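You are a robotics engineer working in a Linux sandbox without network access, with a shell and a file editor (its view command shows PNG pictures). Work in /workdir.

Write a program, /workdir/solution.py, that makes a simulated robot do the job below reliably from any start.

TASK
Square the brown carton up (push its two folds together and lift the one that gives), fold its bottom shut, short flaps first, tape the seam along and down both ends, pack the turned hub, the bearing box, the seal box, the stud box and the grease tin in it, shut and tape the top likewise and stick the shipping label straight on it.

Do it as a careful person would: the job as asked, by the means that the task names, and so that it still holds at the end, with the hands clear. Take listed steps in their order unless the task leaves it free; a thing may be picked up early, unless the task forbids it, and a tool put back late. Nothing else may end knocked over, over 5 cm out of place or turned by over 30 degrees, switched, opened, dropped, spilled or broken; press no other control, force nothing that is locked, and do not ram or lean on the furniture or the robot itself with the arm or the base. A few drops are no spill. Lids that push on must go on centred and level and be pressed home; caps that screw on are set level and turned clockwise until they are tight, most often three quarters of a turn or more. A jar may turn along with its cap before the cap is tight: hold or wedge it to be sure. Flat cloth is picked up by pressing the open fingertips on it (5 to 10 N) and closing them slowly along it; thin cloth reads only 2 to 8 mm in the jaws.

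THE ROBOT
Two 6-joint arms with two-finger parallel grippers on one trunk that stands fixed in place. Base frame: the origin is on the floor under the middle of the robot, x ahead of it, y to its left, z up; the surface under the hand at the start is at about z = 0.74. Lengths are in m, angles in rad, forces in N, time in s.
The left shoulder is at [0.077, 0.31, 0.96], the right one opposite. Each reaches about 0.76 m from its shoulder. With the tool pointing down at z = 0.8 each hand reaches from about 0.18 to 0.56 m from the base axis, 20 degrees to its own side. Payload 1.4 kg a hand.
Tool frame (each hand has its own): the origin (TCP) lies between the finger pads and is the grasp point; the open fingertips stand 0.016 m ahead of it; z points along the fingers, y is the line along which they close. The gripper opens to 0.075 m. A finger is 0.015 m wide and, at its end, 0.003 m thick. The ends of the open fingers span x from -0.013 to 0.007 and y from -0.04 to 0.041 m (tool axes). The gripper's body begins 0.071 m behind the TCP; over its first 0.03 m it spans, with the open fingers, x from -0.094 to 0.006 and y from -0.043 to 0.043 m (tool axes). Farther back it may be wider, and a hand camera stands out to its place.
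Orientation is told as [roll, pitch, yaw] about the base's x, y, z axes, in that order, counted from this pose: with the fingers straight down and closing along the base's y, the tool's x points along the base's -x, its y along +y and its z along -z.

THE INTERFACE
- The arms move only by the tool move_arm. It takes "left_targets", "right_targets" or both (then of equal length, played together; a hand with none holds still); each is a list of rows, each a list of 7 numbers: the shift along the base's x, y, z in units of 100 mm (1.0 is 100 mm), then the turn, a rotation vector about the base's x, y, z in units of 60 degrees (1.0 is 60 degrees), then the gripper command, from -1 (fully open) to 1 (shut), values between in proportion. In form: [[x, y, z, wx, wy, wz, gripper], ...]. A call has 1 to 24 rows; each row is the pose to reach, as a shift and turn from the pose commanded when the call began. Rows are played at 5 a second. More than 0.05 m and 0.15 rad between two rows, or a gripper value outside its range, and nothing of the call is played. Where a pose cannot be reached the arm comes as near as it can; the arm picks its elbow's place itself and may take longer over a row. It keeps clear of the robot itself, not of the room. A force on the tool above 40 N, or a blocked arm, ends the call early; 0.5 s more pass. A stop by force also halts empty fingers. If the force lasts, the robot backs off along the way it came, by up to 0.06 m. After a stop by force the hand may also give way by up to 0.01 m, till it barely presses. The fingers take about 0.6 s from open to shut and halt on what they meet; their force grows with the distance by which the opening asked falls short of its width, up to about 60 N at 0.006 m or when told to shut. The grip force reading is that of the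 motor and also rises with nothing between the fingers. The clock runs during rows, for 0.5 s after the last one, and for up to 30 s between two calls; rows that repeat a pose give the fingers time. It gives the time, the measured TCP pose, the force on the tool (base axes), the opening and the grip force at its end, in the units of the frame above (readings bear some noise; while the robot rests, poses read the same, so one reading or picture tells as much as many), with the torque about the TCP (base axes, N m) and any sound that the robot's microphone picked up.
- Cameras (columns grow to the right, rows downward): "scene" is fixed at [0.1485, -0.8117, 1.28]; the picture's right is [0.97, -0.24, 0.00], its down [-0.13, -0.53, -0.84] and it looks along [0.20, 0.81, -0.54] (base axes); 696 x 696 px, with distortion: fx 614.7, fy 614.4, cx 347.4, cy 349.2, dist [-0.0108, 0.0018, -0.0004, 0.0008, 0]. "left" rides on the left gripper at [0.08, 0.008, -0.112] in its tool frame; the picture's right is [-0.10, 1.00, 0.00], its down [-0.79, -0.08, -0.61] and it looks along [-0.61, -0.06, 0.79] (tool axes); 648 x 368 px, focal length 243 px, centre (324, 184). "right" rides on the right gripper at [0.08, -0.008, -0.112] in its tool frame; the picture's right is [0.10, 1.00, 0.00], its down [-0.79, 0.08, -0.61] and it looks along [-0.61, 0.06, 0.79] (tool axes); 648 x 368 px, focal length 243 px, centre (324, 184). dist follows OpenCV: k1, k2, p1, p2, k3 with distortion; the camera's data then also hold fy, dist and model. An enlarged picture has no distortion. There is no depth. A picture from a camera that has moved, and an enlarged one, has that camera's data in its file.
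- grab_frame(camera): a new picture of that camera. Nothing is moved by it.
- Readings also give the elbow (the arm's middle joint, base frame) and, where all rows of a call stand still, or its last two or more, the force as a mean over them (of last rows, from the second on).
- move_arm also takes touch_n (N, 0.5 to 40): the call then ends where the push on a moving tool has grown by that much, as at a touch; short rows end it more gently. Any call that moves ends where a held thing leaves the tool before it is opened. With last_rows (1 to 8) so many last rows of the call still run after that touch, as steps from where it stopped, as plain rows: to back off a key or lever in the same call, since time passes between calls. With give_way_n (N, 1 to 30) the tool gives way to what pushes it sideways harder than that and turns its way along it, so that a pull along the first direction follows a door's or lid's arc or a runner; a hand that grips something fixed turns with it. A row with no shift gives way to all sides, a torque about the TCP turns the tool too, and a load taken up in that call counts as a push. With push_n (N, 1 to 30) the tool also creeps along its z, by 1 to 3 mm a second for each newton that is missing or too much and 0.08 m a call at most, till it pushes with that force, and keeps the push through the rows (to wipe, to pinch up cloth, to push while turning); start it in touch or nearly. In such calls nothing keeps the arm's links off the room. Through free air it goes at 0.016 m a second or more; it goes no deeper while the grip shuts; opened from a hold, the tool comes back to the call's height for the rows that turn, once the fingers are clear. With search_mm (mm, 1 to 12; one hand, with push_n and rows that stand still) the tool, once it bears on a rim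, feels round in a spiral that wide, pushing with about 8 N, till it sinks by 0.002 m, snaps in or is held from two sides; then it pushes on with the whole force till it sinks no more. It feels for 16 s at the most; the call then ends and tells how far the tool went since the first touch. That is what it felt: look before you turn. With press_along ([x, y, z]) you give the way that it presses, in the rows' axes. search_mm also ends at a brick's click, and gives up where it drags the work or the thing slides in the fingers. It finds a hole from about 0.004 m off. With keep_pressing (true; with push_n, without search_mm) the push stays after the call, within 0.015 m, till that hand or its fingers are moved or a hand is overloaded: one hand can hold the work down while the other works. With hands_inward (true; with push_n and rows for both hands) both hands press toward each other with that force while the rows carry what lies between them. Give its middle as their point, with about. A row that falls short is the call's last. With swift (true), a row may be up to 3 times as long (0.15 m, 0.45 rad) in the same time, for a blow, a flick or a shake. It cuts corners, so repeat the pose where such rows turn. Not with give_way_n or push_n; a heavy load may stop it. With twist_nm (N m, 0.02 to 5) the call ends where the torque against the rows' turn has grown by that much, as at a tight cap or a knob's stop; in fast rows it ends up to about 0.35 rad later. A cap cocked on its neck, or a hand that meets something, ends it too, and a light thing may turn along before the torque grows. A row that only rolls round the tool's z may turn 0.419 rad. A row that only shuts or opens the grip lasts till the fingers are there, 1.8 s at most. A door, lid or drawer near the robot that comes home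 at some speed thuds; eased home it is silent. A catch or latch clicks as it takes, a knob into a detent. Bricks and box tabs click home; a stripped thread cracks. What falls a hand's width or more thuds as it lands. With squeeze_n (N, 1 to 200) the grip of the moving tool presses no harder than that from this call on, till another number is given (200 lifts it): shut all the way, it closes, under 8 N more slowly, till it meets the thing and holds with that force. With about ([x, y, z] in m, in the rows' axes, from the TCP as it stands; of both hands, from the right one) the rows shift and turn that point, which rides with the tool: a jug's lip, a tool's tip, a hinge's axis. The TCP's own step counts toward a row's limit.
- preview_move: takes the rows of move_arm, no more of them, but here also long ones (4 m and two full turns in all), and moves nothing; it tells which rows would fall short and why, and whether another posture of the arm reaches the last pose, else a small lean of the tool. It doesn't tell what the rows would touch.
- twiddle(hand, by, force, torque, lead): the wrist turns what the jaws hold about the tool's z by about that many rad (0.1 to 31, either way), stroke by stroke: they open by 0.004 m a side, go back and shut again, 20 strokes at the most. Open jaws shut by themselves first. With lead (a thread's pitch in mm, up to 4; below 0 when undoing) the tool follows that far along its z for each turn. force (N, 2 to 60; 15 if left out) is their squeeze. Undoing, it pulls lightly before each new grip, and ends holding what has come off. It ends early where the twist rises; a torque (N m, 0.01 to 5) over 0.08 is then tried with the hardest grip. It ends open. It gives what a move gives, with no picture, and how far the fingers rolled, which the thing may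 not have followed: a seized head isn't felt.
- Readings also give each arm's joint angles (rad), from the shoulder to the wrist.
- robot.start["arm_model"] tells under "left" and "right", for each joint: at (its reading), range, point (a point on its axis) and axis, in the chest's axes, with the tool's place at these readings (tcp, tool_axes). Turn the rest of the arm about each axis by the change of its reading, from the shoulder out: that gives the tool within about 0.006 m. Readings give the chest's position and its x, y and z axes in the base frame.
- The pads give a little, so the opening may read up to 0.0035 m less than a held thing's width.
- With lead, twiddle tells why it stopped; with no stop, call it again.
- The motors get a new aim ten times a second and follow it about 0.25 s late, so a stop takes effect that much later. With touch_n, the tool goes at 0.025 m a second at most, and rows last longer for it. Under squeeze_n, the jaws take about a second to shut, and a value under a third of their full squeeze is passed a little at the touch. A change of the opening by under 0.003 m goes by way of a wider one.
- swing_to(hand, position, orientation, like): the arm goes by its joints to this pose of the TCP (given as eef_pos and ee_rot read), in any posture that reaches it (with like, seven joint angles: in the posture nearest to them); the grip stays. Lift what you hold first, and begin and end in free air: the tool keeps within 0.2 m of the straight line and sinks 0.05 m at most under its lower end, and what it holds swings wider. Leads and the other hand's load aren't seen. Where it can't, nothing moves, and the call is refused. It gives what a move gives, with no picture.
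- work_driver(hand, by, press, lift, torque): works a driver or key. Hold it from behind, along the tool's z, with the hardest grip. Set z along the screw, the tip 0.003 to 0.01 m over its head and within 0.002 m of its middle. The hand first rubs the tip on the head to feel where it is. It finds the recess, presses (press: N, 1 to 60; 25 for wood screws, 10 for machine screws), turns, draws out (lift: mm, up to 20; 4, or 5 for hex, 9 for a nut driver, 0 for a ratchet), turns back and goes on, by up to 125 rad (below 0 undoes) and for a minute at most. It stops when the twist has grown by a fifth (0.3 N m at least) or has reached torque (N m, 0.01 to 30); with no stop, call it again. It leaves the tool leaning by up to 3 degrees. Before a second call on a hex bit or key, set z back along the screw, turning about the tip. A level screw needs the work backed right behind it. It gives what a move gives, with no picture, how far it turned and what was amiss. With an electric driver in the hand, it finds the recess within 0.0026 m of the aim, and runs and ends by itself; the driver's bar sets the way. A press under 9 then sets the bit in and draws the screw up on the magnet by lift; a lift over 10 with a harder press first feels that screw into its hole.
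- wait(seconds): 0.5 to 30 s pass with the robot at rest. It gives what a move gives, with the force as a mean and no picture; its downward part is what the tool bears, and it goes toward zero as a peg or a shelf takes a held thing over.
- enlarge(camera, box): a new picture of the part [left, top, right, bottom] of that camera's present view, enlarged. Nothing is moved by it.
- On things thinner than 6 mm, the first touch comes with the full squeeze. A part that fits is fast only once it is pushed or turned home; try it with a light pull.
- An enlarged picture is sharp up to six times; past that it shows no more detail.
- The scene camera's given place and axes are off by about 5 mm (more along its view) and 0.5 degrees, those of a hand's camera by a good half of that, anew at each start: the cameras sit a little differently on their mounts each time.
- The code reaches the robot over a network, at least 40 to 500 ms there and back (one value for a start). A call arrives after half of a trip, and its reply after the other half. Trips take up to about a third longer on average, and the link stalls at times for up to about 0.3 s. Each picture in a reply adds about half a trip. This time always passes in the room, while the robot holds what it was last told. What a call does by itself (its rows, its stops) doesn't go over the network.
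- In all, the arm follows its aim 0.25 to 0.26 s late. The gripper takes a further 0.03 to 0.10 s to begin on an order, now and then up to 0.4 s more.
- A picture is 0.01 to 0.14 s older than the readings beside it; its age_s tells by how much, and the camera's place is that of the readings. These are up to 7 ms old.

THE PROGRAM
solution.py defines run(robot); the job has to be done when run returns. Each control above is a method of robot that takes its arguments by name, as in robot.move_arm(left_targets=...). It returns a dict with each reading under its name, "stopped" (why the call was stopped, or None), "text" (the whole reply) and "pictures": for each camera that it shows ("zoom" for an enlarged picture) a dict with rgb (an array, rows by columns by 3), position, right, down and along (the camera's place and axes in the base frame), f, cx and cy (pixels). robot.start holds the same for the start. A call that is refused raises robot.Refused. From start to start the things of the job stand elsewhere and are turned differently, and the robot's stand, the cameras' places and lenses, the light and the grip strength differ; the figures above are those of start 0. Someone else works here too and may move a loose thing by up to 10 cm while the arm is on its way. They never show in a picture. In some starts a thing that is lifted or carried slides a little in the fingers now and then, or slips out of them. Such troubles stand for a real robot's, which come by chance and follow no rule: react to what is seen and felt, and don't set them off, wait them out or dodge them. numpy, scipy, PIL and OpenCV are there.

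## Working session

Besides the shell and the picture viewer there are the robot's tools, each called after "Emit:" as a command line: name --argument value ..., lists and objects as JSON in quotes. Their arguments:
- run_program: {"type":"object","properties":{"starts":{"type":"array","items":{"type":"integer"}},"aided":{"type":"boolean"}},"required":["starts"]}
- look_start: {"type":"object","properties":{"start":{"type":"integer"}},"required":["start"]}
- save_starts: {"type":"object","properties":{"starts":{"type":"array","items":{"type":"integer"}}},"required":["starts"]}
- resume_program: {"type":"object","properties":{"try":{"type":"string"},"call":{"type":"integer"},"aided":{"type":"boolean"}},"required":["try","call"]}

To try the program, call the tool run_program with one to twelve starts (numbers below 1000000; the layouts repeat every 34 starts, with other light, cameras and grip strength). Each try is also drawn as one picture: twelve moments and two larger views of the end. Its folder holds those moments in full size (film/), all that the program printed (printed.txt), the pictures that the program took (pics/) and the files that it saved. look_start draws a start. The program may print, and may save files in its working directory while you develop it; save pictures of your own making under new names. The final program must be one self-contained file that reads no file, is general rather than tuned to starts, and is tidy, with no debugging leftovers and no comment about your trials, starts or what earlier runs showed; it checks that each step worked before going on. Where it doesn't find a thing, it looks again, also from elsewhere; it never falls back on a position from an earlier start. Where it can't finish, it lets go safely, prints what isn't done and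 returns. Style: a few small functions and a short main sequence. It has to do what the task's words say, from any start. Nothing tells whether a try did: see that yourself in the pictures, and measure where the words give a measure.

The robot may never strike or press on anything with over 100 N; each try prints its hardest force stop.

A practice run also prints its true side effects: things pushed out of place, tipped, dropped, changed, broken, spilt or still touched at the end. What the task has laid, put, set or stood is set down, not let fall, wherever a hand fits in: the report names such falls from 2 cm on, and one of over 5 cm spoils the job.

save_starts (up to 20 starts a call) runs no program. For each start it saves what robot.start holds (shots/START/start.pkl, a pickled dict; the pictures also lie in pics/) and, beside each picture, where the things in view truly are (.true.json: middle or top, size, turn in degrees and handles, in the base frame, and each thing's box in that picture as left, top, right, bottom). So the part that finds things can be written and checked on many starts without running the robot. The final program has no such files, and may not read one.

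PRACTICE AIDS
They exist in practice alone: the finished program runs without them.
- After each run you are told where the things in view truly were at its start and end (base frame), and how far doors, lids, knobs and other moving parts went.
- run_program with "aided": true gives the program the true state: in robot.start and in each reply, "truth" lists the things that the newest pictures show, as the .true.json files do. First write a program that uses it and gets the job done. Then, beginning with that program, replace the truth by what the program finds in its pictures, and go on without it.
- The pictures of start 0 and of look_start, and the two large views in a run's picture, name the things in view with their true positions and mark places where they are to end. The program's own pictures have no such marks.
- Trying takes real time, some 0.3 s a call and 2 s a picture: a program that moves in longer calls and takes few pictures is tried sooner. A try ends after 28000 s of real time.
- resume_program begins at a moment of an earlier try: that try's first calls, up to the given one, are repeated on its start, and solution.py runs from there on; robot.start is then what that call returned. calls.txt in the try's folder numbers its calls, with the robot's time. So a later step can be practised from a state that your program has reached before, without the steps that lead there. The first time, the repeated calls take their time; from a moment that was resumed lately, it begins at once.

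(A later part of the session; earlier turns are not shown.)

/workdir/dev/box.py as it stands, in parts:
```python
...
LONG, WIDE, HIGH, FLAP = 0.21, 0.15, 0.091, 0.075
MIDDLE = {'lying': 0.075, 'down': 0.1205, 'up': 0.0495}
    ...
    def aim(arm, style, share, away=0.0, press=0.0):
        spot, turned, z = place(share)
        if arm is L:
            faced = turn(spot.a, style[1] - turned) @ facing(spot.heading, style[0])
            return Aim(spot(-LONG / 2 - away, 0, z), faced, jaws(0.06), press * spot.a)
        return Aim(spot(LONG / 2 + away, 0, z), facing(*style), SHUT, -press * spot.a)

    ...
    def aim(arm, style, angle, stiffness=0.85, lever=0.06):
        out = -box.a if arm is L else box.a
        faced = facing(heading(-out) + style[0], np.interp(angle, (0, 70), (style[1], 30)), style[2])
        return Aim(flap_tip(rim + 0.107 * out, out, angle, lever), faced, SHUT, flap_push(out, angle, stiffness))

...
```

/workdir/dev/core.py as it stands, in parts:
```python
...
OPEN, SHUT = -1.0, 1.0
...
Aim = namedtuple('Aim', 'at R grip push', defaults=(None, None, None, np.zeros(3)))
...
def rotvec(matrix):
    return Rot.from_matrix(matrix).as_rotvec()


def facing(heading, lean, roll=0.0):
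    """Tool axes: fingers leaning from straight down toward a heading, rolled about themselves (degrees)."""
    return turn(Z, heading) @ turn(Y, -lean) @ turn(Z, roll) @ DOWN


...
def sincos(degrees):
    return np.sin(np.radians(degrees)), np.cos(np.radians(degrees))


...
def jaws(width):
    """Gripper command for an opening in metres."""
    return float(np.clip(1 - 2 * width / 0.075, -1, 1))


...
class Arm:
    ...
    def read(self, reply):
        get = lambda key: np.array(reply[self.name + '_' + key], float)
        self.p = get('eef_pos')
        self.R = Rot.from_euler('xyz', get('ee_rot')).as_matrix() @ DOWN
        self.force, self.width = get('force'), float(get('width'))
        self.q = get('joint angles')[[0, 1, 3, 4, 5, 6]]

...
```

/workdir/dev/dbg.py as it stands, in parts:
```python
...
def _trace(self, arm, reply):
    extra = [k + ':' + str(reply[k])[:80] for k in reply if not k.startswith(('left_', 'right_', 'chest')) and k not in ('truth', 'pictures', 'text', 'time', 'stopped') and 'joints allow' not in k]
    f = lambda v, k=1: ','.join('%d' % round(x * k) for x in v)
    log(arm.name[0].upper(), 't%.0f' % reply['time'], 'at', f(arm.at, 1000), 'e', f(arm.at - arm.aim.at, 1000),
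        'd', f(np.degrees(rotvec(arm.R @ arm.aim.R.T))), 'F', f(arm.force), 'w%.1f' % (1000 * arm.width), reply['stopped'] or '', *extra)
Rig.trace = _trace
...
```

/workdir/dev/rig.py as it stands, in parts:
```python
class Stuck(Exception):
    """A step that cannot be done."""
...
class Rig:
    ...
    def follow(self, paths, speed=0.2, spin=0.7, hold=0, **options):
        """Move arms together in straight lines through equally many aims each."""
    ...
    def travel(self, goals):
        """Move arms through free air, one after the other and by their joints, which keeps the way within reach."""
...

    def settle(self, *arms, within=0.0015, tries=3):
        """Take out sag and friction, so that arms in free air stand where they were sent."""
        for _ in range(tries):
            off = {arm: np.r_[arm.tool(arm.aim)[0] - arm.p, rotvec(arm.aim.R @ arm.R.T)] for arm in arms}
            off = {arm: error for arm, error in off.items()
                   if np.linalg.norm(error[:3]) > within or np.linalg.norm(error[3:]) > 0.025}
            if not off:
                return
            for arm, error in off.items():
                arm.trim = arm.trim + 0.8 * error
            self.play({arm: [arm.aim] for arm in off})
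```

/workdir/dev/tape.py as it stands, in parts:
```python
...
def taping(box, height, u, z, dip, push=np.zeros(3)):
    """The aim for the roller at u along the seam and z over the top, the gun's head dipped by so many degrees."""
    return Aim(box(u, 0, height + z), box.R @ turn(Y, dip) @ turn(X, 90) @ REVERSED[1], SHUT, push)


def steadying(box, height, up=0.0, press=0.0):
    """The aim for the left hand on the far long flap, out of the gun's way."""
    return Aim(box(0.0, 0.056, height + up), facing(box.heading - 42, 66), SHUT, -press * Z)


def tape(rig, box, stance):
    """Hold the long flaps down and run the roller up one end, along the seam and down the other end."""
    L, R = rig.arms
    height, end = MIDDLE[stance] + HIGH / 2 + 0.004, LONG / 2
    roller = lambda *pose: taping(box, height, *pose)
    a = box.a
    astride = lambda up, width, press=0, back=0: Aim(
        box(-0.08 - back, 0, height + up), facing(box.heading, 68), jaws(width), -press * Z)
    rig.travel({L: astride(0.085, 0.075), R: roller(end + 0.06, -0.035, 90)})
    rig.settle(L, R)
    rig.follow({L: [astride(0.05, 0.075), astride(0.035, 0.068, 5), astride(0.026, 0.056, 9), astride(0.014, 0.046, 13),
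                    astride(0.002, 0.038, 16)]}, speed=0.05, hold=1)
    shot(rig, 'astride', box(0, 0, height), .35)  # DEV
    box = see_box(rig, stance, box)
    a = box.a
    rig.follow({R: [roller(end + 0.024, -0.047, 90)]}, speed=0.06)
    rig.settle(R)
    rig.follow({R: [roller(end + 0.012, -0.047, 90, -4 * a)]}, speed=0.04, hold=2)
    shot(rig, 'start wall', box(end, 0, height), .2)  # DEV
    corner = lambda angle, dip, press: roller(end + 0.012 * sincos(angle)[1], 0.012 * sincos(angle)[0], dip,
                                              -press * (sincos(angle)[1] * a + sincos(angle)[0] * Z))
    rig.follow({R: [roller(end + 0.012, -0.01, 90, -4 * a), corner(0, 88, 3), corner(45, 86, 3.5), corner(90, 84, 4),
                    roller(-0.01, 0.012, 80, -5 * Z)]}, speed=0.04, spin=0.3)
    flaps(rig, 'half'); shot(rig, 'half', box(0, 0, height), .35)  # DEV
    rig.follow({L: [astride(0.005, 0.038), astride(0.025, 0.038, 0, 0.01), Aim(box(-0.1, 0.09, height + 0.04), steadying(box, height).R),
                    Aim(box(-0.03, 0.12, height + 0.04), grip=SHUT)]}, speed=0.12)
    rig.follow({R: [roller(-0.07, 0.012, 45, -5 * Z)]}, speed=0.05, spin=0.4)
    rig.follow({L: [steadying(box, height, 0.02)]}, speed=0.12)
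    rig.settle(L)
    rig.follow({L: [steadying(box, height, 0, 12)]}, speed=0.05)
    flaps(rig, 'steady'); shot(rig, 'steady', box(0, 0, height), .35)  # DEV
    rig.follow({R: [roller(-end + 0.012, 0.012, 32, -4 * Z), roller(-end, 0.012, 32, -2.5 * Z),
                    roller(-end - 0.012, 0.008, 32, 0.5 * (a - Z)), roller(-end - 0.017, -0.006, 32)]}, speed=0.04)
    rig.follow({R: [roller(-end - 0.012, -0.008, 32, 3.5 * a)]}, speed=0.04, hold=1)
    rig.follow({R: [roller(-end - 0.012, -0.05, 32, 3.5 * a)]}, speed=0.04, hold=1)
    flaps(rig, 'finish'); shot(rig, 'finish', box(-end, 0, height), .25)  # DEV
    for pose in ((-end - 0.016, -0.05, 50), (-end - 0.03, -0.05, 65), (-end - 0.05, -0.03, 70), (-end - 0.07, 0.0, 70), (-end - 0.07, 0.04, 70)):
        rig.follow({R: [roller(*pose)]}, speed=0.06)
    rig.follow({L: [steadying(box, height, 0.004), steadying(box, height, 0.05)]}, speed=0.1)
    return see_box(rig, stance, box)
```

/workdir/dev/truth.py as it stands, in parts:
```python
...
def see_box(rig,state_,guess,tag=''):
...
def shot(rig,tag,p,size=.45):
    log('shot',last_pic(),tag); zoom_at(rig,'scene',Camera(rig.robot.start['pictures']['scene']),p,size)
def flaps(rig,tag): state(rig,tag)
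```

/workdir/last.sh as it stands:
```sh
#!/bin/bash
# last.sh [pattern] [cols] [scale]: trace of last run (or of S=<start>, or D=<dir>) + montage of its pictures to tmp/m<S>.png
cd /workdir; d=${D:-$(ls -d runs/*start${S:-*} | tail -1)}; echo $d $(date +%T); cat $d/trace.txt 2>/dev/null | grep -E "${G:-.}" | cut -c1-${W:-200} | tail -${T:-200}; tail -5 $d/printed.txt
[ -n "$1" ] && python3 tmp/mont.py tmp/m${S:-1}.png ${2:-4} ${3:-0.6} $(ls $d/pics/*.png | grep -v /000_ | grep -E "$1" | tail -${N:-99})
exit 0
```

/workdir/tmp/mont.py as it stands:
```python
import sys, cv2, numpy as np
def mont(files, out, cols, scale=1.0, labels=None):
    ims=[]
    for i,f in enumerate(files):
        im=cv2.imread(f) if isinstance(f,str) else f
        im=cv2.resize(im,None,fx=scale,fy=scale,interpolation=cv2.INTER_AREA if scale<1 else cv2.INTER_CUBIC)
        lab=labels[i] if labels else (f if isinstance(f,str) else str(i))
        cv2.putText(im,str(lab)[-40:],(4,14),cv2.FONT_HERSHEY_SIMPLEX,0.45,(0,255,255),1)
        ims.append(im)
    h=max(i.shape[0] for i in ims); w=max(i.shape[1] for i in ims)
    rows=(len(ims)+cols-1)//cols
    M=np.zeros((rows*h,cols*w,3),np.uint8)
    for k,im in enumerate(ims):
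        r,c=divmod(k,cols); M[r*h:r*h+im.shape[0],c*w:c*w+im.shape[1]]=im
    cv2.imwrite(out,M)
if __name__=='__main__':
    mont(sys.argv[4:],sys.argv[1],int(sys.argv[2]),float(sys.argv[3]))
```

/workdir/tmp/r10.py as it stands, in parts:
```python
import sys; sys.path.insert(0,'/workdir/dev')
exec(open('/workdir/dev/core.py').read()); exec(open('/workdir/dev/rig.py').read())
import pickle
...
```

```bash
cd /workdir; S=59 T=48 W=130 ./last.sh 'zoom|left' 4 0.55
```

```text
runs/044_start59 16:46:23
   box [ 0.444 -0.198] -47.0 off [2. 0.] 0
R t283 at 520,-300,839 e -12,-8,-24 d 0,4,-2 F 4,-3,-4 w21.5  stops so far:1
R t284 at 528,-292,855 e -3,0,-8 d 0,1,-1 F 0,0,-6 w21.5  stops so far:1
R t285 at 530,-291,858 e -1,1,-5 d 0,1,0 F 1,-1,-6 w21.5  stops so far:1
R t286 at 530,-291,861 e -1,1,-2 d 0,1,0 F 0,0,-5 w21.5  stops so far:1
R t288 at 486,-256,861 e -37,28,-2 d 4,6,3 F 1,-1,-4 w21.5  heard:rip stops so far:1
shot 196 start wall
R t294 at 455,-224,913 e 0,-14,-9 d -1,1,-2 F 0,-2,0 w21.5  stops so far:1
R t295 at 441,-209,913 e 4,-19,-9 d -2,0,-3 F 4,-2,-2 w21.5  stops so far:1
## 205 half front [0.317, -0.164, 0.861] yaw -49.0 tilt 90 bbf=72.1 btf=1.2 bw=91.8 fbf=70.6 ftf=0.4 lbf=89.0 ltf=0.4 lw=88.2 rbf=
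shot 205 half
L t299 at 496,-85,924 e -15,9,-26 d 6,0,-1 F -2,2,1 w0.0  stops so far:1
R t304 at 369,-144,885 e -27,3,-37 d 1,5,-1 F 1,-1,-2 w21.5  stops so far:1
L t305 at 475,-146,901 e -10,13,-29 d 7,0,-1 F 2,0,0 w0.0  stops so far:1
L t306 at 483,-159,922 e -2,1,-8 d 1,0,0 F 2,-2,0 w0.0  stops so far:1
L t307 at 483,-160,926 e -2,-1,-4 d 0,0,0 F 1,-1,0 w0.0  stops so far:1
L t308 at 485,-159,927 e 0,0,-3 d 0,0,0 F -1,0,0 w0.0  stops so far:1
L t311 at 474,-146,882 e -10,14,-28 d 5,6,1 F -1,-2,10 w0.0  stops so far:1
## 215 steady front [0.289, 0.001, 0.861] yaw -78.0 tilt 90 bbf=68.9 btf=0.5 bw=92.5 fbf=51.4 ftf=0.8 lbf=88.8 ltf=0.5 lw=87.5 rbf
shot 215 steady
R t315 at 360,-127,913 e -1,-18,9 d 1,-3,-6 F 1,-3,-2 w21.5  stops so far:1
R t317 at 364,-137,911 e 0,-25,9 d 0,-4,-6 F -1,0,-3 w21.5  stops so far:1
R t319 at 365,-150,880 e 1,-38,20 d -1,-5,-8 F 0,-2,-1 w21.5  heard:snap stops so far:1
## 220 finish front [0.29, 0.007, 0.861] yaw -79.0 tilt 90 bbf=70.2 btf=0.3 bw=92.6 fbf=70.8 ftf=0.8 lbf=89.2 ltf=0.5 lw=87.4 rbf=
shot 220 finish
R t322 at 362,-119,862 e 1,-10,2 d 1,-2,-4 F -1,-2,-4 w21.5  stops so far:1
R t324 at 350,-110,855 e -1,-11,-5 d -1,0,-3 F -1,-3,-5 w21.5  stops so far:1
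R t325 at 334,-106,869 e -4,-21,-11 d -3,1,-3 F 1,-1,-3 w21.5  stops so far:1
R t326 at 322,-100,896 e -2,-31,-14 d -4,0,-3 F 1,-4,-3 w21.5  stops so far:1
R t328 at 316,-68,945 e -8,2,-5 d 1,1,-1 F -1,-1,-6 w21.5  stops so far:1
L t330 at 486,-158,955 e 1,2,-5 d 0,1,0 F 0,1,-2 w0.0  stops so far:1
## 228 down front [0.303, 0.037, 0.861] yaw -89.0 tilt 90 bbf=53.3 btf=0.2 bw=92.6 fbf=51.2 ftf=0.8 lbf=89.2 ltf=0.6 lw=87.4 rbf=8
   box [0.376 0.042] -89.0 off [-221.  114.] -42
L t336 at 363,371,1098 e -10,9,-29 d 0,6,0 F 2,0,3 w75.0  stops so far:1
L t338 at 350,369,993 e -11,9,-27 d 0,6,-1 F 3,1,2 w75.0  stops so far:1
R t343 at 385,-454,945 e -7,7,-17 d 2,1,-1 F 1,-2,-3 w21.5  stops so far:1
R t349 at 606,-550,814 e 4,-17,-24 d 4,-1,-5 F -1,0,-4 w21.5  stops so far:1
R t350 at 611,-555,779 e 9,-21,-4 d 4,-3,-5 F -1,0,0 w21.5  stops so far:1
R t351 at 604,-540,771 e 2,-6,-12 d 2,0,-2 F -1,1,-2 w21.5  stops so far:1
R t352 at 598,-531,768 e -4,3,-15 d 1,1,0 F -1,-1,-5 w21.5  stops so far:1
R t353 at 600,-533,780 e -2,0,-3 d 0,0,0 F 0,1,-4 w21.5  stops so far:1
R t354 at 601,-536,774 e 0,-2,6 d -1,0,0 F -2,0,-3 w21.5  stops so far:1
R t355 at 427,-637,767 e -2,-2,-1 d -1,0,0 F 2,-3,0 w21.5  stops so far:1
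R t357 at 426,-638,768 e -3,-2,-1 d -1,0,0 F 1,1,0 w74.7  stops so far:1
R t358 at 427,-637,849 e -1,-1,1 d -1,0,0 F -2,2,-1 w74.7  stops so far:1
gun {'name': 'red tape gun', 'centre': [0.461, -0.589, 0.769], 'size': [0.307, 0.125, 0.058], 'yaw': 38.0, 'tilt': 0, 'foot_top_z'
shot 242 end
L t364 at 384,227,940 e -8,13,-26 d 6,-2,0 F 2,0,1 w75.0  stops so far:1
```

View /workdir/tmp/m59.png

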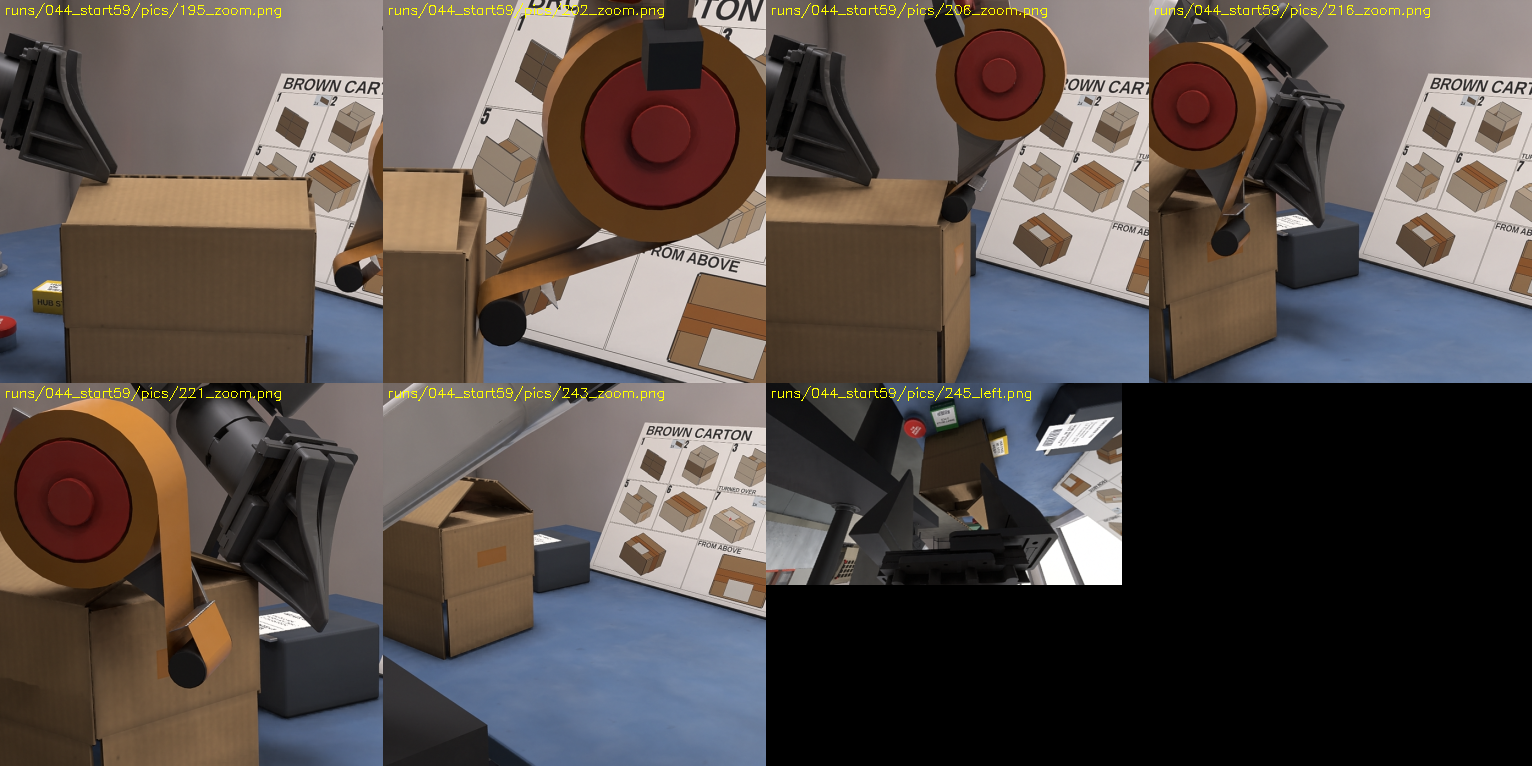

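```bash
cd /workdir; head -24 runs/044_start59/trace.txt | cut -c1-220
```

```text
keys ['stopped', 'text', 'time', 'left_eef_pos', 'left_ee_rot', 'left_force', 'left_moment', 'left_width', 'left_gripper_force', 'left_joint angles', 'left_elbow', 'right_eef_pos', 'right_ee_rot', 'right_force', 'right_m
## 186 down front [0.391, -0.249, 0.861] yaw -47.0 tilt 90 fbf=50.5 ftf=0.3 rbf=89.4 rtf=-0.0 rw=87.4
   box [ 0.442 -0.196] -47.0 off [-1.  4.] 3
R t260 at 569,-370,1115 e 80,-76,60 d 33,25,-39 F 0,0,-3 w21.5  right hand out of reach, approached as far as the arm can:row 15 (row 15: joint 4 at its end (1 is at the shoulder); short by 0.014 m and 
R t266 at 551,-329,1019 e -2,1,-10 d 0,1,-1 F 1,-1,-3 w21.5 
R t269 at 551,-318,871 e -4,-1,-4 d 0,0,-1 F 0,0,-3 w21.5 
L t272 at 388,-140,997 e 0,-2,2 d 0,0,0 F -1,0,0 w74.7 
L t273 at 388,-139,995 e 0,-1,0 d 0,0,0 F -1,2,-1 w74.7 
R t273 at 555,-319,872 e 0,-2,-3 d 0,0,0 F -3,1,-6 w21.5 
R t274 at 555,-318,875 e 0,-1,0 d 0,0,0 F -1,1,-5 w21.5 
L t281 at 396,-144,948 e 8,-6,26 d -4,-3,1 F 0,0,2 w38.2 stopped in row 24 (left hand): the arm was blocked (hand on something outside); the commanded pose is now the measured one stops so far:1 stopped in row 24 (left h
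shot 186 astride
## 196 down front [0.392, -0.25, 0.861] yaw -47.0 tilt 90 bbf=68.5 btf=1.5 bw=92.4 fbf=69.3 ftf=0.4 lbf=89.1 ltf=0.0 lw=87.6 rbf=89.4 rw=87.6
   box [ 0.444 -0.198] -47.0 off [2. 0.] 0
R t283 at 520,-300,839 e -12,-8,-24 d 0,4,-2 F 4,-3,-4 w21.5  stops so far:1
R t284 at 528,-292,855 e -3,0,-8 d 0,1,-1 F 0,0,-6 w21.5  stops so far:1
R t285 at 530,-291,858 e -1,1,-5 d 0,1,0 F 1,-1,-6 w21.5  stops so far:1
R t286 at 530,-291,861 e -1,1,-2 d 0,1,0 F 0,0,-5 w21.5  stops so far:1
R t288 at 486,-256,861 e -37,28,-2 d 4,6,3 F 1,-1,-4 w21.5  heard:rip stops so far:1
shot 196 start wall
R t294 at 455,-224,913 e 0,-14,-9 d -1,1,-2 F 0,-2,0 w21.5  stops so far:1
R t295 at 441,-209,913 e 4,-19,-9 d -2,0,-3 F 4,-2,-2 w21.5  stops so far:1
## 205 half front [0.317, -0.164, 0.861] yaw -49.0 tilt 90 bbf=72.1 btf=1.2 bw=91.8 fbf=70.6 ftf=0.4 lbf=89.0 ltf=0.4 lw=88.2 rbf=89.2 rtf=-0.0 rw=88.2
shot 205 half
```

```bash
cd /workdir; python3 - <<'E'
s=open('dev/dbg.py').read()
s=s.replace("""'w%.1f' % (1000 * arm.width), reply['stopped'] or '', *extra)""","""'w%.1f' % (1000 * arm.width), 'c%d/%d' % (1000 * np.linalg.norm(arm.sent[0] - arm.p), np.degrees(np.linalg.norm(rotvec(arm.sent[1] @ arm.R.T)))), reply['stopped'] or '', *extra)""")
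s=s.replace("and 'joints allow' not in k]","and 'joints allow' not in k and 'stop' not in k]")
open('dev/dbg.py','w').write(s)
s=open('dev/rig.py').read()
s=s.replace('''    def settle(self''','''    def steer(self, arm, *ways):
        """Allow, in the next moves, for how far an arm has strayed along directions in which nothing holds it."""
        arm.trim = arm.trim + 0.7 * np.r_[sum(((arm.aim.at - arm.at) @ way) * way for way in ways), np.zeros(3)]

    def settle(self''')
open('dev/rig.py','w').write(s)
s=open('dev/tape.py').read()
s=s[:s.index('def tape(')]+'''def tape(rig, box, stance):
    """Hold the long flaps down and run the roller up one end, along the seam and down the other end."""
    L, R = rig.arms
    height, end = MIDDLE[stance] + HIGH / 2 + 0.004, LONG / 2
    roller = lambda *pose: taping(box, height, *pose)
    astride = lambda up, width, press=0, back=0: Aim(
        box(-0.075 - back, 0, height + up), facing(box.heading, 40), jaws(width), -press * Z)

    def run(*aims):
        rig.follow({R: aims}, speed=0.05, spin=0.4, hold=1)
        rig.steer(R, box.n)

    rig.travel({L: astride(0.085, 0.075), R: roller(end + 0.06, -0.035, 90)})
    rig.settle(L)
    rig.follow({L: [astride(0.05, 0.075), astride(0.035, 0.068, 5), astride(0.026, 0.056, 9)]}, speed=0.06)
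    rig.follow({L: [astride(0.014, 0.046, 13)]}, speed=0.06)
    rig.follow({L: [astride(0.002, 0.038, 16)]}, speed=0.06, hold=1)
    shot(rig, 'astride', box(0, 0, height), .35)  # DEV
    box = see_box(rig, stance, box)
    if min(rig.now.get('front bottom flap', 90), rig.now.get('back bottom flap', 90)) < 80: raise Stuck('flaps')  # DEV
    a = box.a
    rig.follow({R: [roller(end + 0.024, -0.047, 90)]}, speed=0.06)
    rig.settle(R, within=0.003)
    run(roller(end + 0.012, -0.047, 90, -4 * a))
    shot(rig, 'start wall', box(end, 0, height), .2)  # DEV
    corner = lambda angle, dip, press: roller(end + 0.012 * sincos(angle)[1], 0.012 * sincos(angle)[0], dip,
                                              -press * (sincos(angle)[1] * a + sincos(angle)[0] * Z))
    run(roller(end + 0.012, -0.005, 90, -4 * a + Z))
    shot(rig, 'corner', box(end, 0, height), .2)  # DEV
    run(corner(0, 90, 3), corner(45, 88, 3), corner(90, 86, 3), roller(0.07, 0.012, 85, -5 * Z))
    run(roller(0.0, 0.012, 83, -5 * Z))
    flaps(rig, 'half'); shot(rig, 'half', box(0, 0, height), .35)  # DEV
    rig.follow({L: [astride(0.005, 0.038), astride(0.035, 0.038, 0, 0.01), Aim(box(-0.1, 0.09, height + 0.05), steadying(box, height).R),
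                    Aim(box(-0.03, 0.12, height + 0.05), grip=SHUT)]}, speed=0.12)
    run(roller(-0.04, 0.012, 65, -5 * Z))
    run(roller(-0.07, 0.012, 45, -5 * Z))
    rig.follow({L: [steadying(box, height, 0.025)]}, speed=0.12)
    rig.settle(L, within=0.003)
    rig.follow({L: [steadying(box, height, 0, 10)]}, speed=0.05)
    flaps(rig, 'steady'); shot(rig, 'steady', box(0, 0, height), .35)  # DEV
    run(roller(-end + 0.012, 0.012, 32, -4 * Z), roller(-end, 0.012, 32, -2.5 * Z))
    run(roller(-end - 0.012, 0.008, 32, 0.5 * (a - Z)), roller(-end - 0.017, -0.006, 32))
    shot(rig, 'over', box(-end, 0, height), .25)  # DEV
    run(roller(-end - 0.012, -0.008, 32, 3.5 * a))
    run(roller(-end - 0.012, -0.05, 32, 3.5 * a))
    flaps(rig, 'finish'); shot(rig, 'finish', box(-end, 0, height), .25)  # DEV
    for pose in ((-end - 0.016, -0.05, 50), (-end - 0.03, -0.05, 65), (-end - 0.05, -0.03, 70), (-end - 0.07, 0.0, 70), (-end - 0.07, 0.04, 70)):
        rig.follow({R: [roller(*pose)]}, speed=0.06)
    rig.follow({L: [steadying(box, height, 0.004), steadying(box, height, 0.05)]}, speed=0.1)
    return see_box(rig, stance, box)
'''
open('dev/tape.py','w').write(s)
E
./mk.sh truth.py box.py tape.py e.py
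```

```text
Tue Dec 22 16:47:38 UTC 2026
```

Emit:
resume_program --try "runs/043_start59" --call 149 --aided true

```text
start 59: the program ran to its end; ended at 362 s after 63 calls; force stops 0; side effects: none; picture: runs/045_start59/film.png
truly, at the start (base frame, m): brown carton middle [0.458, -0.148, 0.742], turned -90.0 degrees; turned hub middle [0.463, 0.252, 0.755], turned 162.0 degrees; brown carton inside top [0.418, -0.148, 0.818], turned -90.0 degrees; bearing box middle [0.614, 0.219, 0.75], turned 138.0 degrees; seal box middle [0.363, 0.161, 0.751], turned 166.0 degrees; stud box middle [0.463, 0.052, 0.754], turned -57.0 degrees; grease tin middle [0.339, 0.003, 0.753], turned -130.0 degrees; shipping label middle [0.604, 0.104, 0.815], turned -95.0 degrees; brown carton back bottom flap middle [0.375, -0.299, 0.751], turned to 0.0 degrees (shut 90.0, open 0.0); brown carton front bottom flap middle [0.374, -0.149, 0.742], turned to 0.0 degrees (shut 90.0, open 0.0); brown carton left bottom flap middle [0.377, -0.118, 0.748], turned to 0.0 degrees (shut 90.0, open 0.0); brown carton back wall middle [0.459, -0.298, 0.751], turned to 178.0 degrees (shut 90.0, open 0.0); brown carton right bottom flap middle [0.379, -0.329, 0.744], turned to -0.0 degrees (shut 90.0, open 0.0); brown carton left wall middle [0.457, -0.118, 0.748], turned to 2.0 degrees (shut 90.0, open 0.0); brown carton right wall middle [0.459, -0.328, 0.744], turned to 2.0 degrees (shut 90.0, open 0.0); brown carton back top flap middle [0.542, -0.297, 0.751], turned to 0.0 degrees (shut 90.0, open 0.0)
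truly, at the end (base frame, m): brown carton middle [0.398, -0.253, 0.861], turned -45.0 degrees; turned hub middle [0.463, 0.252, 0.755], turned 162.0 degrees; brown carton inside top [0.452, -0.199, 0.901], turned -45.0 degrees; seal box middle [0.363, 0.161, 0.751], turned 166.0 degrees; stud box middle [0.463, 0.052, 0.754], turned -57.0 degrees; grease tin middle [0.339, 0.003, 0.753], turned -130.0 degrees; shipping label middle [0.604, 0.104, 0.815], turned -95.0 degrees; red tape gun middle [0.462, -0.589, 0.769], turned 39.0 degrees; brown carton left wall middle [0.38, -0.125, 0.861], turned to 87.5 degrees (shut 90.0, open 0.0); brown carton left bottom flap middle [0.405, -0.153, 0.903], turned to 89.9 degrees (shut 90.0, open 0.0); brown carton back bottom flap middle [0.484, -0.176, 0.909], turned to 86.7 degrees (shut 90.0, open 0.0); brown carton front bottom flap middle [0.425, -0.226, 0.907], turned to 90.2 degrees (shut 90.0, open 0.0); brown carton left top flap middle [0.38, -0.125, 0.782], turned to 0.0 degrees (shut 90.0, open 0.0); brown carton back wall middle [0.511, -0.15, 0.861], turned to 92.5 degrees (shut 90.0, open 0.0); brown carton right bottom flap middle [0.504, -0.249, 0.903], turned to 89.9 degrees (shut 90.0, open 0.0); brown carton back top flap middle [0.511, -0.15, 0.778], turned to 0.0 degrees (shut 90.0, open 0.0)
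truly, parts that move: brown carton back bottom flap turns from 90 (shut) to 0 (open) degrees: 0 at the start, 0 to 86.7 on the way, 86.7 at the end; brown carton front bottom flap turns from 90 (shut) to 0 (open) degrees: 0 at the start, 0 to 90.3 on the way, 90.2 at the end; brown carton left bottom flap turns from 90 (shut) to 0 (open) degrees: 0 at the start, 0 to 90 on the way, 89.9 at the end; brown carton back wall turns from 90 (shut) to 0 (open) degrees: 178 at the start, 92.5 to 178 on the way, 92.5 at the end; brown carton right bottom flap turns from 90 (shut) to 0 (open) degrees: -0 at the start, -0 to 90.2 on the way, 89.9 at the end; brown carton left wall turns from 90 (shut) to 0 (open) degrees: 2 at the start, 2 to 87.5 on the way, 87.5 at the end; brown carton right wall turns from 90 (shut) to 0 (open) degrees: 2 at the start, 2 to 87.5 on the way, 87.5 at the end; brown carton back top flap turns from 90 (shut) to 0 (open) degrees: 0 at the start, 0 to 3.6 on the way, 0 at the end
```

```bash
cd /workdir; S=59 T=62 W=130 ./last.sh 'zoom|left' 4 0.55 | head -52
```

```text
runs/045_start59 16:49:56
   box [ 0.442 -0.196] -47.0 off [-1.  4.] 3
R t260 at 575,-380,1109 e 86,-85,55 d 35,26,-42 F -1,2,-4 w21.8 c139/61  right hand out of reach, approached as far as the arm can
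R t266 at 555,-319,1049 e 0,-2,-5 d 0,1,0 F -4,1,-7 w21.8 c36/7 
R t269 at 555,-318,878 e 0,-1,3 d 0,0,0 F -1,0,-3 w21.8 c28/6 
L t273 at 390,-143,994 e -1,-2,-1 d 0,0,0 F -2,4,-1 w74.7 c2/0 
L t274 at 392,-143,993 e 0,-2,-2 d 0,0,0 F 0,-1,0 w74.7 c4/0 
L t274 at 392,-142,993 e 1,-1,-2 d 0,0,0 F 1,-1,0 w74.7 c5/0 
L t275 at 392,-142,994 e 1,-1,-1 d 0,0,0 F 1,-1,0 w74.7 c6/0 
L t278 at 384,-132,928 e -7,9,-8 d 2,2,0 F 0,0,7 w55.7 c54/9 
L t280 at 382,-131,917 e -9,11,-7 d 2,2,0 F 0,-2,14 w45.6 c83/15 
L t282 at 379,-131,914 e -12,11,2 d 1,2,0 F -1,2,19 w37.8 c112/19 
shot 187 astride
## 200 down front [0.39, -0.248, 0.861] yaw -48.0 tilt 90 bbf=86.7 bw=92.6 fbf=90.3 lbf=90.0 ltf=0.0 lw=87.4 rbf=90.0
   box [ 0.442 -0.196] -48.0 off [-0. -0.] -1
R t284 at 530,-294,860 e 1,-2,-3 d -1,0,0 F 2,-1,-5 w21.8 c33/6 
R t284 at 530,-293,861 e 1,-1,-2 d 0,0,0 F 1,0,-4 w21.8 c34/6 
R t286 at 527,-290,865 e 6,-7,2 d -1,-1,-1 F 2,-2,-5 w21.8 c38/10  heard:rip
shot 200 start wall
R t289 at 526,-285,910 e 6,-2,5 d 0,-1,0 F 2,-4,-5 w21.8 c38/9  heard:rip, rip
shot 204 corner
R t292 at 498,-276,918 e 9,-27,-4 d -3,-1,-3 F 1,-2,1 w21.8 c15/4 
R t294 at 445,-209,917 e 3,-13,-5 d -2,1,-2 F 0,-2,2 w21.8 c9/2  heard:snap
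## 209 half front [0.392, -0.247, 0.861] yaw -48.0 tilt 90 bbf=86.7 bw=92.6 fbf=90.3 lbf=90.0 ltf=0.0 lw=87.4 rbf=90.2
shot 209 half
L t299 at 511,-91,965 e -1,3,5 d 0,0,0 F -5,2,-1 w0.0 c1/0 
R t302 at 421,-171,918 e 5,-4,-4 d -1,0,-1 F 1,-1,2 w21.8 c5/2 
R t305 at 400,-148,920 e 5,-3,-2 d -1,1,-1 F 0,0,2 w21.8 c5/3 
L t307 at 485,-155,943 e 1,4,8 d 0,0,0 F -1,1,0 w0.0 c3/0 
L t308 at 485,-159,938 e 1,0,3 d 0,-1,0 F 0,1,0 w0.0 c5/0 
L t309 at 484,-159,934 e 0,0,-1 d 0,0,0 F 4,-2,0 w0.0 c4/0 
L t312 at 489,-161,919 e 5,-2,9 d -1,-1,0 F 0,0,11 w0.0 c105/17 
## 219 steady front [0.395, -0.24, 0.861] yaw -48.0 tilt 90 bbf=86.7 btf=2.5 bw=92.6 fbf=90.3 lbf=90.0 lw=87.4 rbf=90.0
shot 219 steady
R t315 at 375,-114,915 e 3,4,-7 d 1,1,-1 F 0,0,-4 w21.8 c16/2 
R t317 at 365,-102,909 e 4,4,5 d 0,-1,-1 F 0,0,-4 w21.8 c15/2 
shot 220 over
R t319 at 369,-123,916 e 4,-14,14 d -2,-2,-2 F -2,3,-4 w21.8 c15/3 
R t321 at 370,-124,868 e 6,-14,8 d -3,-2,-2 F -2,1,-4 w21.8 c18/3  heard:rip
## 226 finish front [0.398, -0.253, 0.861] yaw -45.0 tilt 90 bbf=86.7 btf=0.1 bw=92.5 fbf=90.2 lbf=89.9 lw=87.5 rbf=89.9
shot 226 finish
R t323 at 369,-100,860 e 7,6,0 d 0,0,-1 F 0,-1,-4 w21.8 c28/4 
R t325 at 361,-89,861 e 9,7,1 d 0,-1,-1 F 0,2,-4 w21.8 c36/6 
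R t326 at 347,-74,881 e 9,8,1 d 0,-1,-1 F 0,1,-6 w21.8 c37/7 
R t327 at 333,-58,912 e 8,8,2 d 1,0,0 F -1,-1,-4 w21.8 c33/6 
R t329 at 335,-58,952 e 10,9,2 d 1,-1,0 F 0,-1,-5 w21.8 c33/6  heard:snap
L t331 at 484,-158,947 e 0,1,-13 d 1,1,0 F -2,1,-1 w0.0 c8/1 
## 234 down front [0.398, -0.253, 0.861] yaw -45.0 tilt 90 bbf=86.7 bw=92.5 fbf=90.2 lbf=89.9 lw=87.5 rbf=89.9 rw=87.5
   box [ 0.448 -0.199] -45.0 off [5. 2.] 3
L t336 at 364,358,1019 e 4,-2,-1 d 0,0,0 F 0,-1,0 w74.6 c4/0 
R t342 at 382,-458,997 e -2,-1,-1 d -1,1,0 F 2,-1,-1 w21.8 c23/5 
R t348 at 581,-485,880 e 0,3,2 d 0,0,1 F 2,-2,-4 w21.8 c19/3 
```

View /workdir/tmp/m59.png

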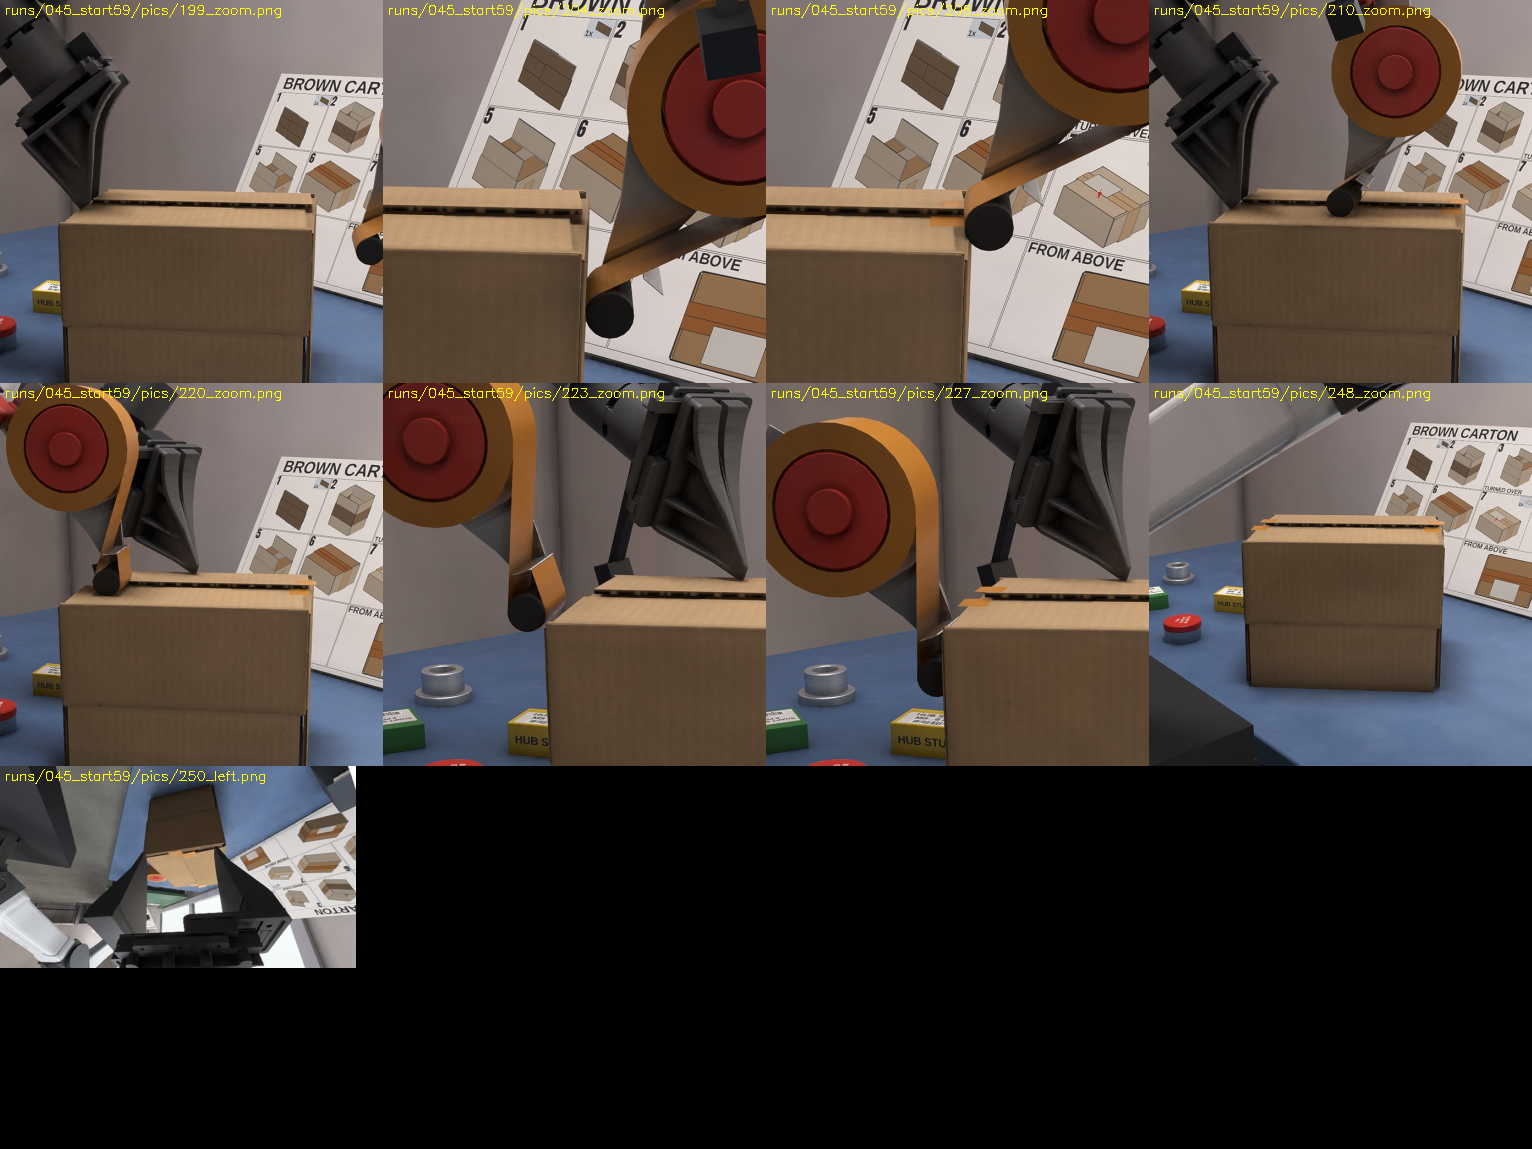

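```bash
cd /workdir; grep -l "rip" runs/0[0-3]*/trace.txt runs/0[0-3]*/printed.txt 2>/dev/null; python3 tmp/mont.py tmp/m1.png 2 1.1 runs/045_start59/pics/210_zoom.png runs/045_start59/pics/220_zoom.png
```

```text
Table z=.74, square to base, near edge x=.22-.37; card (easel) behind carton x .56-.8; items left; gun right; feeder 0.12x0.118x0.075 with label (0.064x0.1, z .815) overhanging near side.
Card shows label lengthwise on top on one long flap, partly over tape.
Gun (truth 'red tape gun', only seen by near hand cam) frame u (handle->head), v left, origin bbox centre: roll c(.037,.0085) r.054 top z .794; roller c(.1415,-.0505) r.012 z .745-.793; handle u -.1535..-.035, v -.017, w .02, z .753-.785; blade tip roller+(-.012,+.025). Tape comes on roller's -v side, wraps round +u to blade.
Gun weighs ~4.2 N (sags arm 40 mm), grip at u=-.055 w21.7 holds. start_no() in dbg lets one run_program call run several variants (start+34k = same layout).
runs/012_start75/trace.txt
runs/013_start75/trace.txt
runs/022_start41/trace.txt
runs/023_start41/trace.txt
runs/024_start41/trace.txt
runs/025_start41/trace.txt
runs/026_start41/trace.txt
runs/027_start41/trace.txt
runs/028_start41/trace.txt
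runs/034_start7/trace.txt
runs/003_start7/printed.txt
runs/015_start75/printed.txt
```

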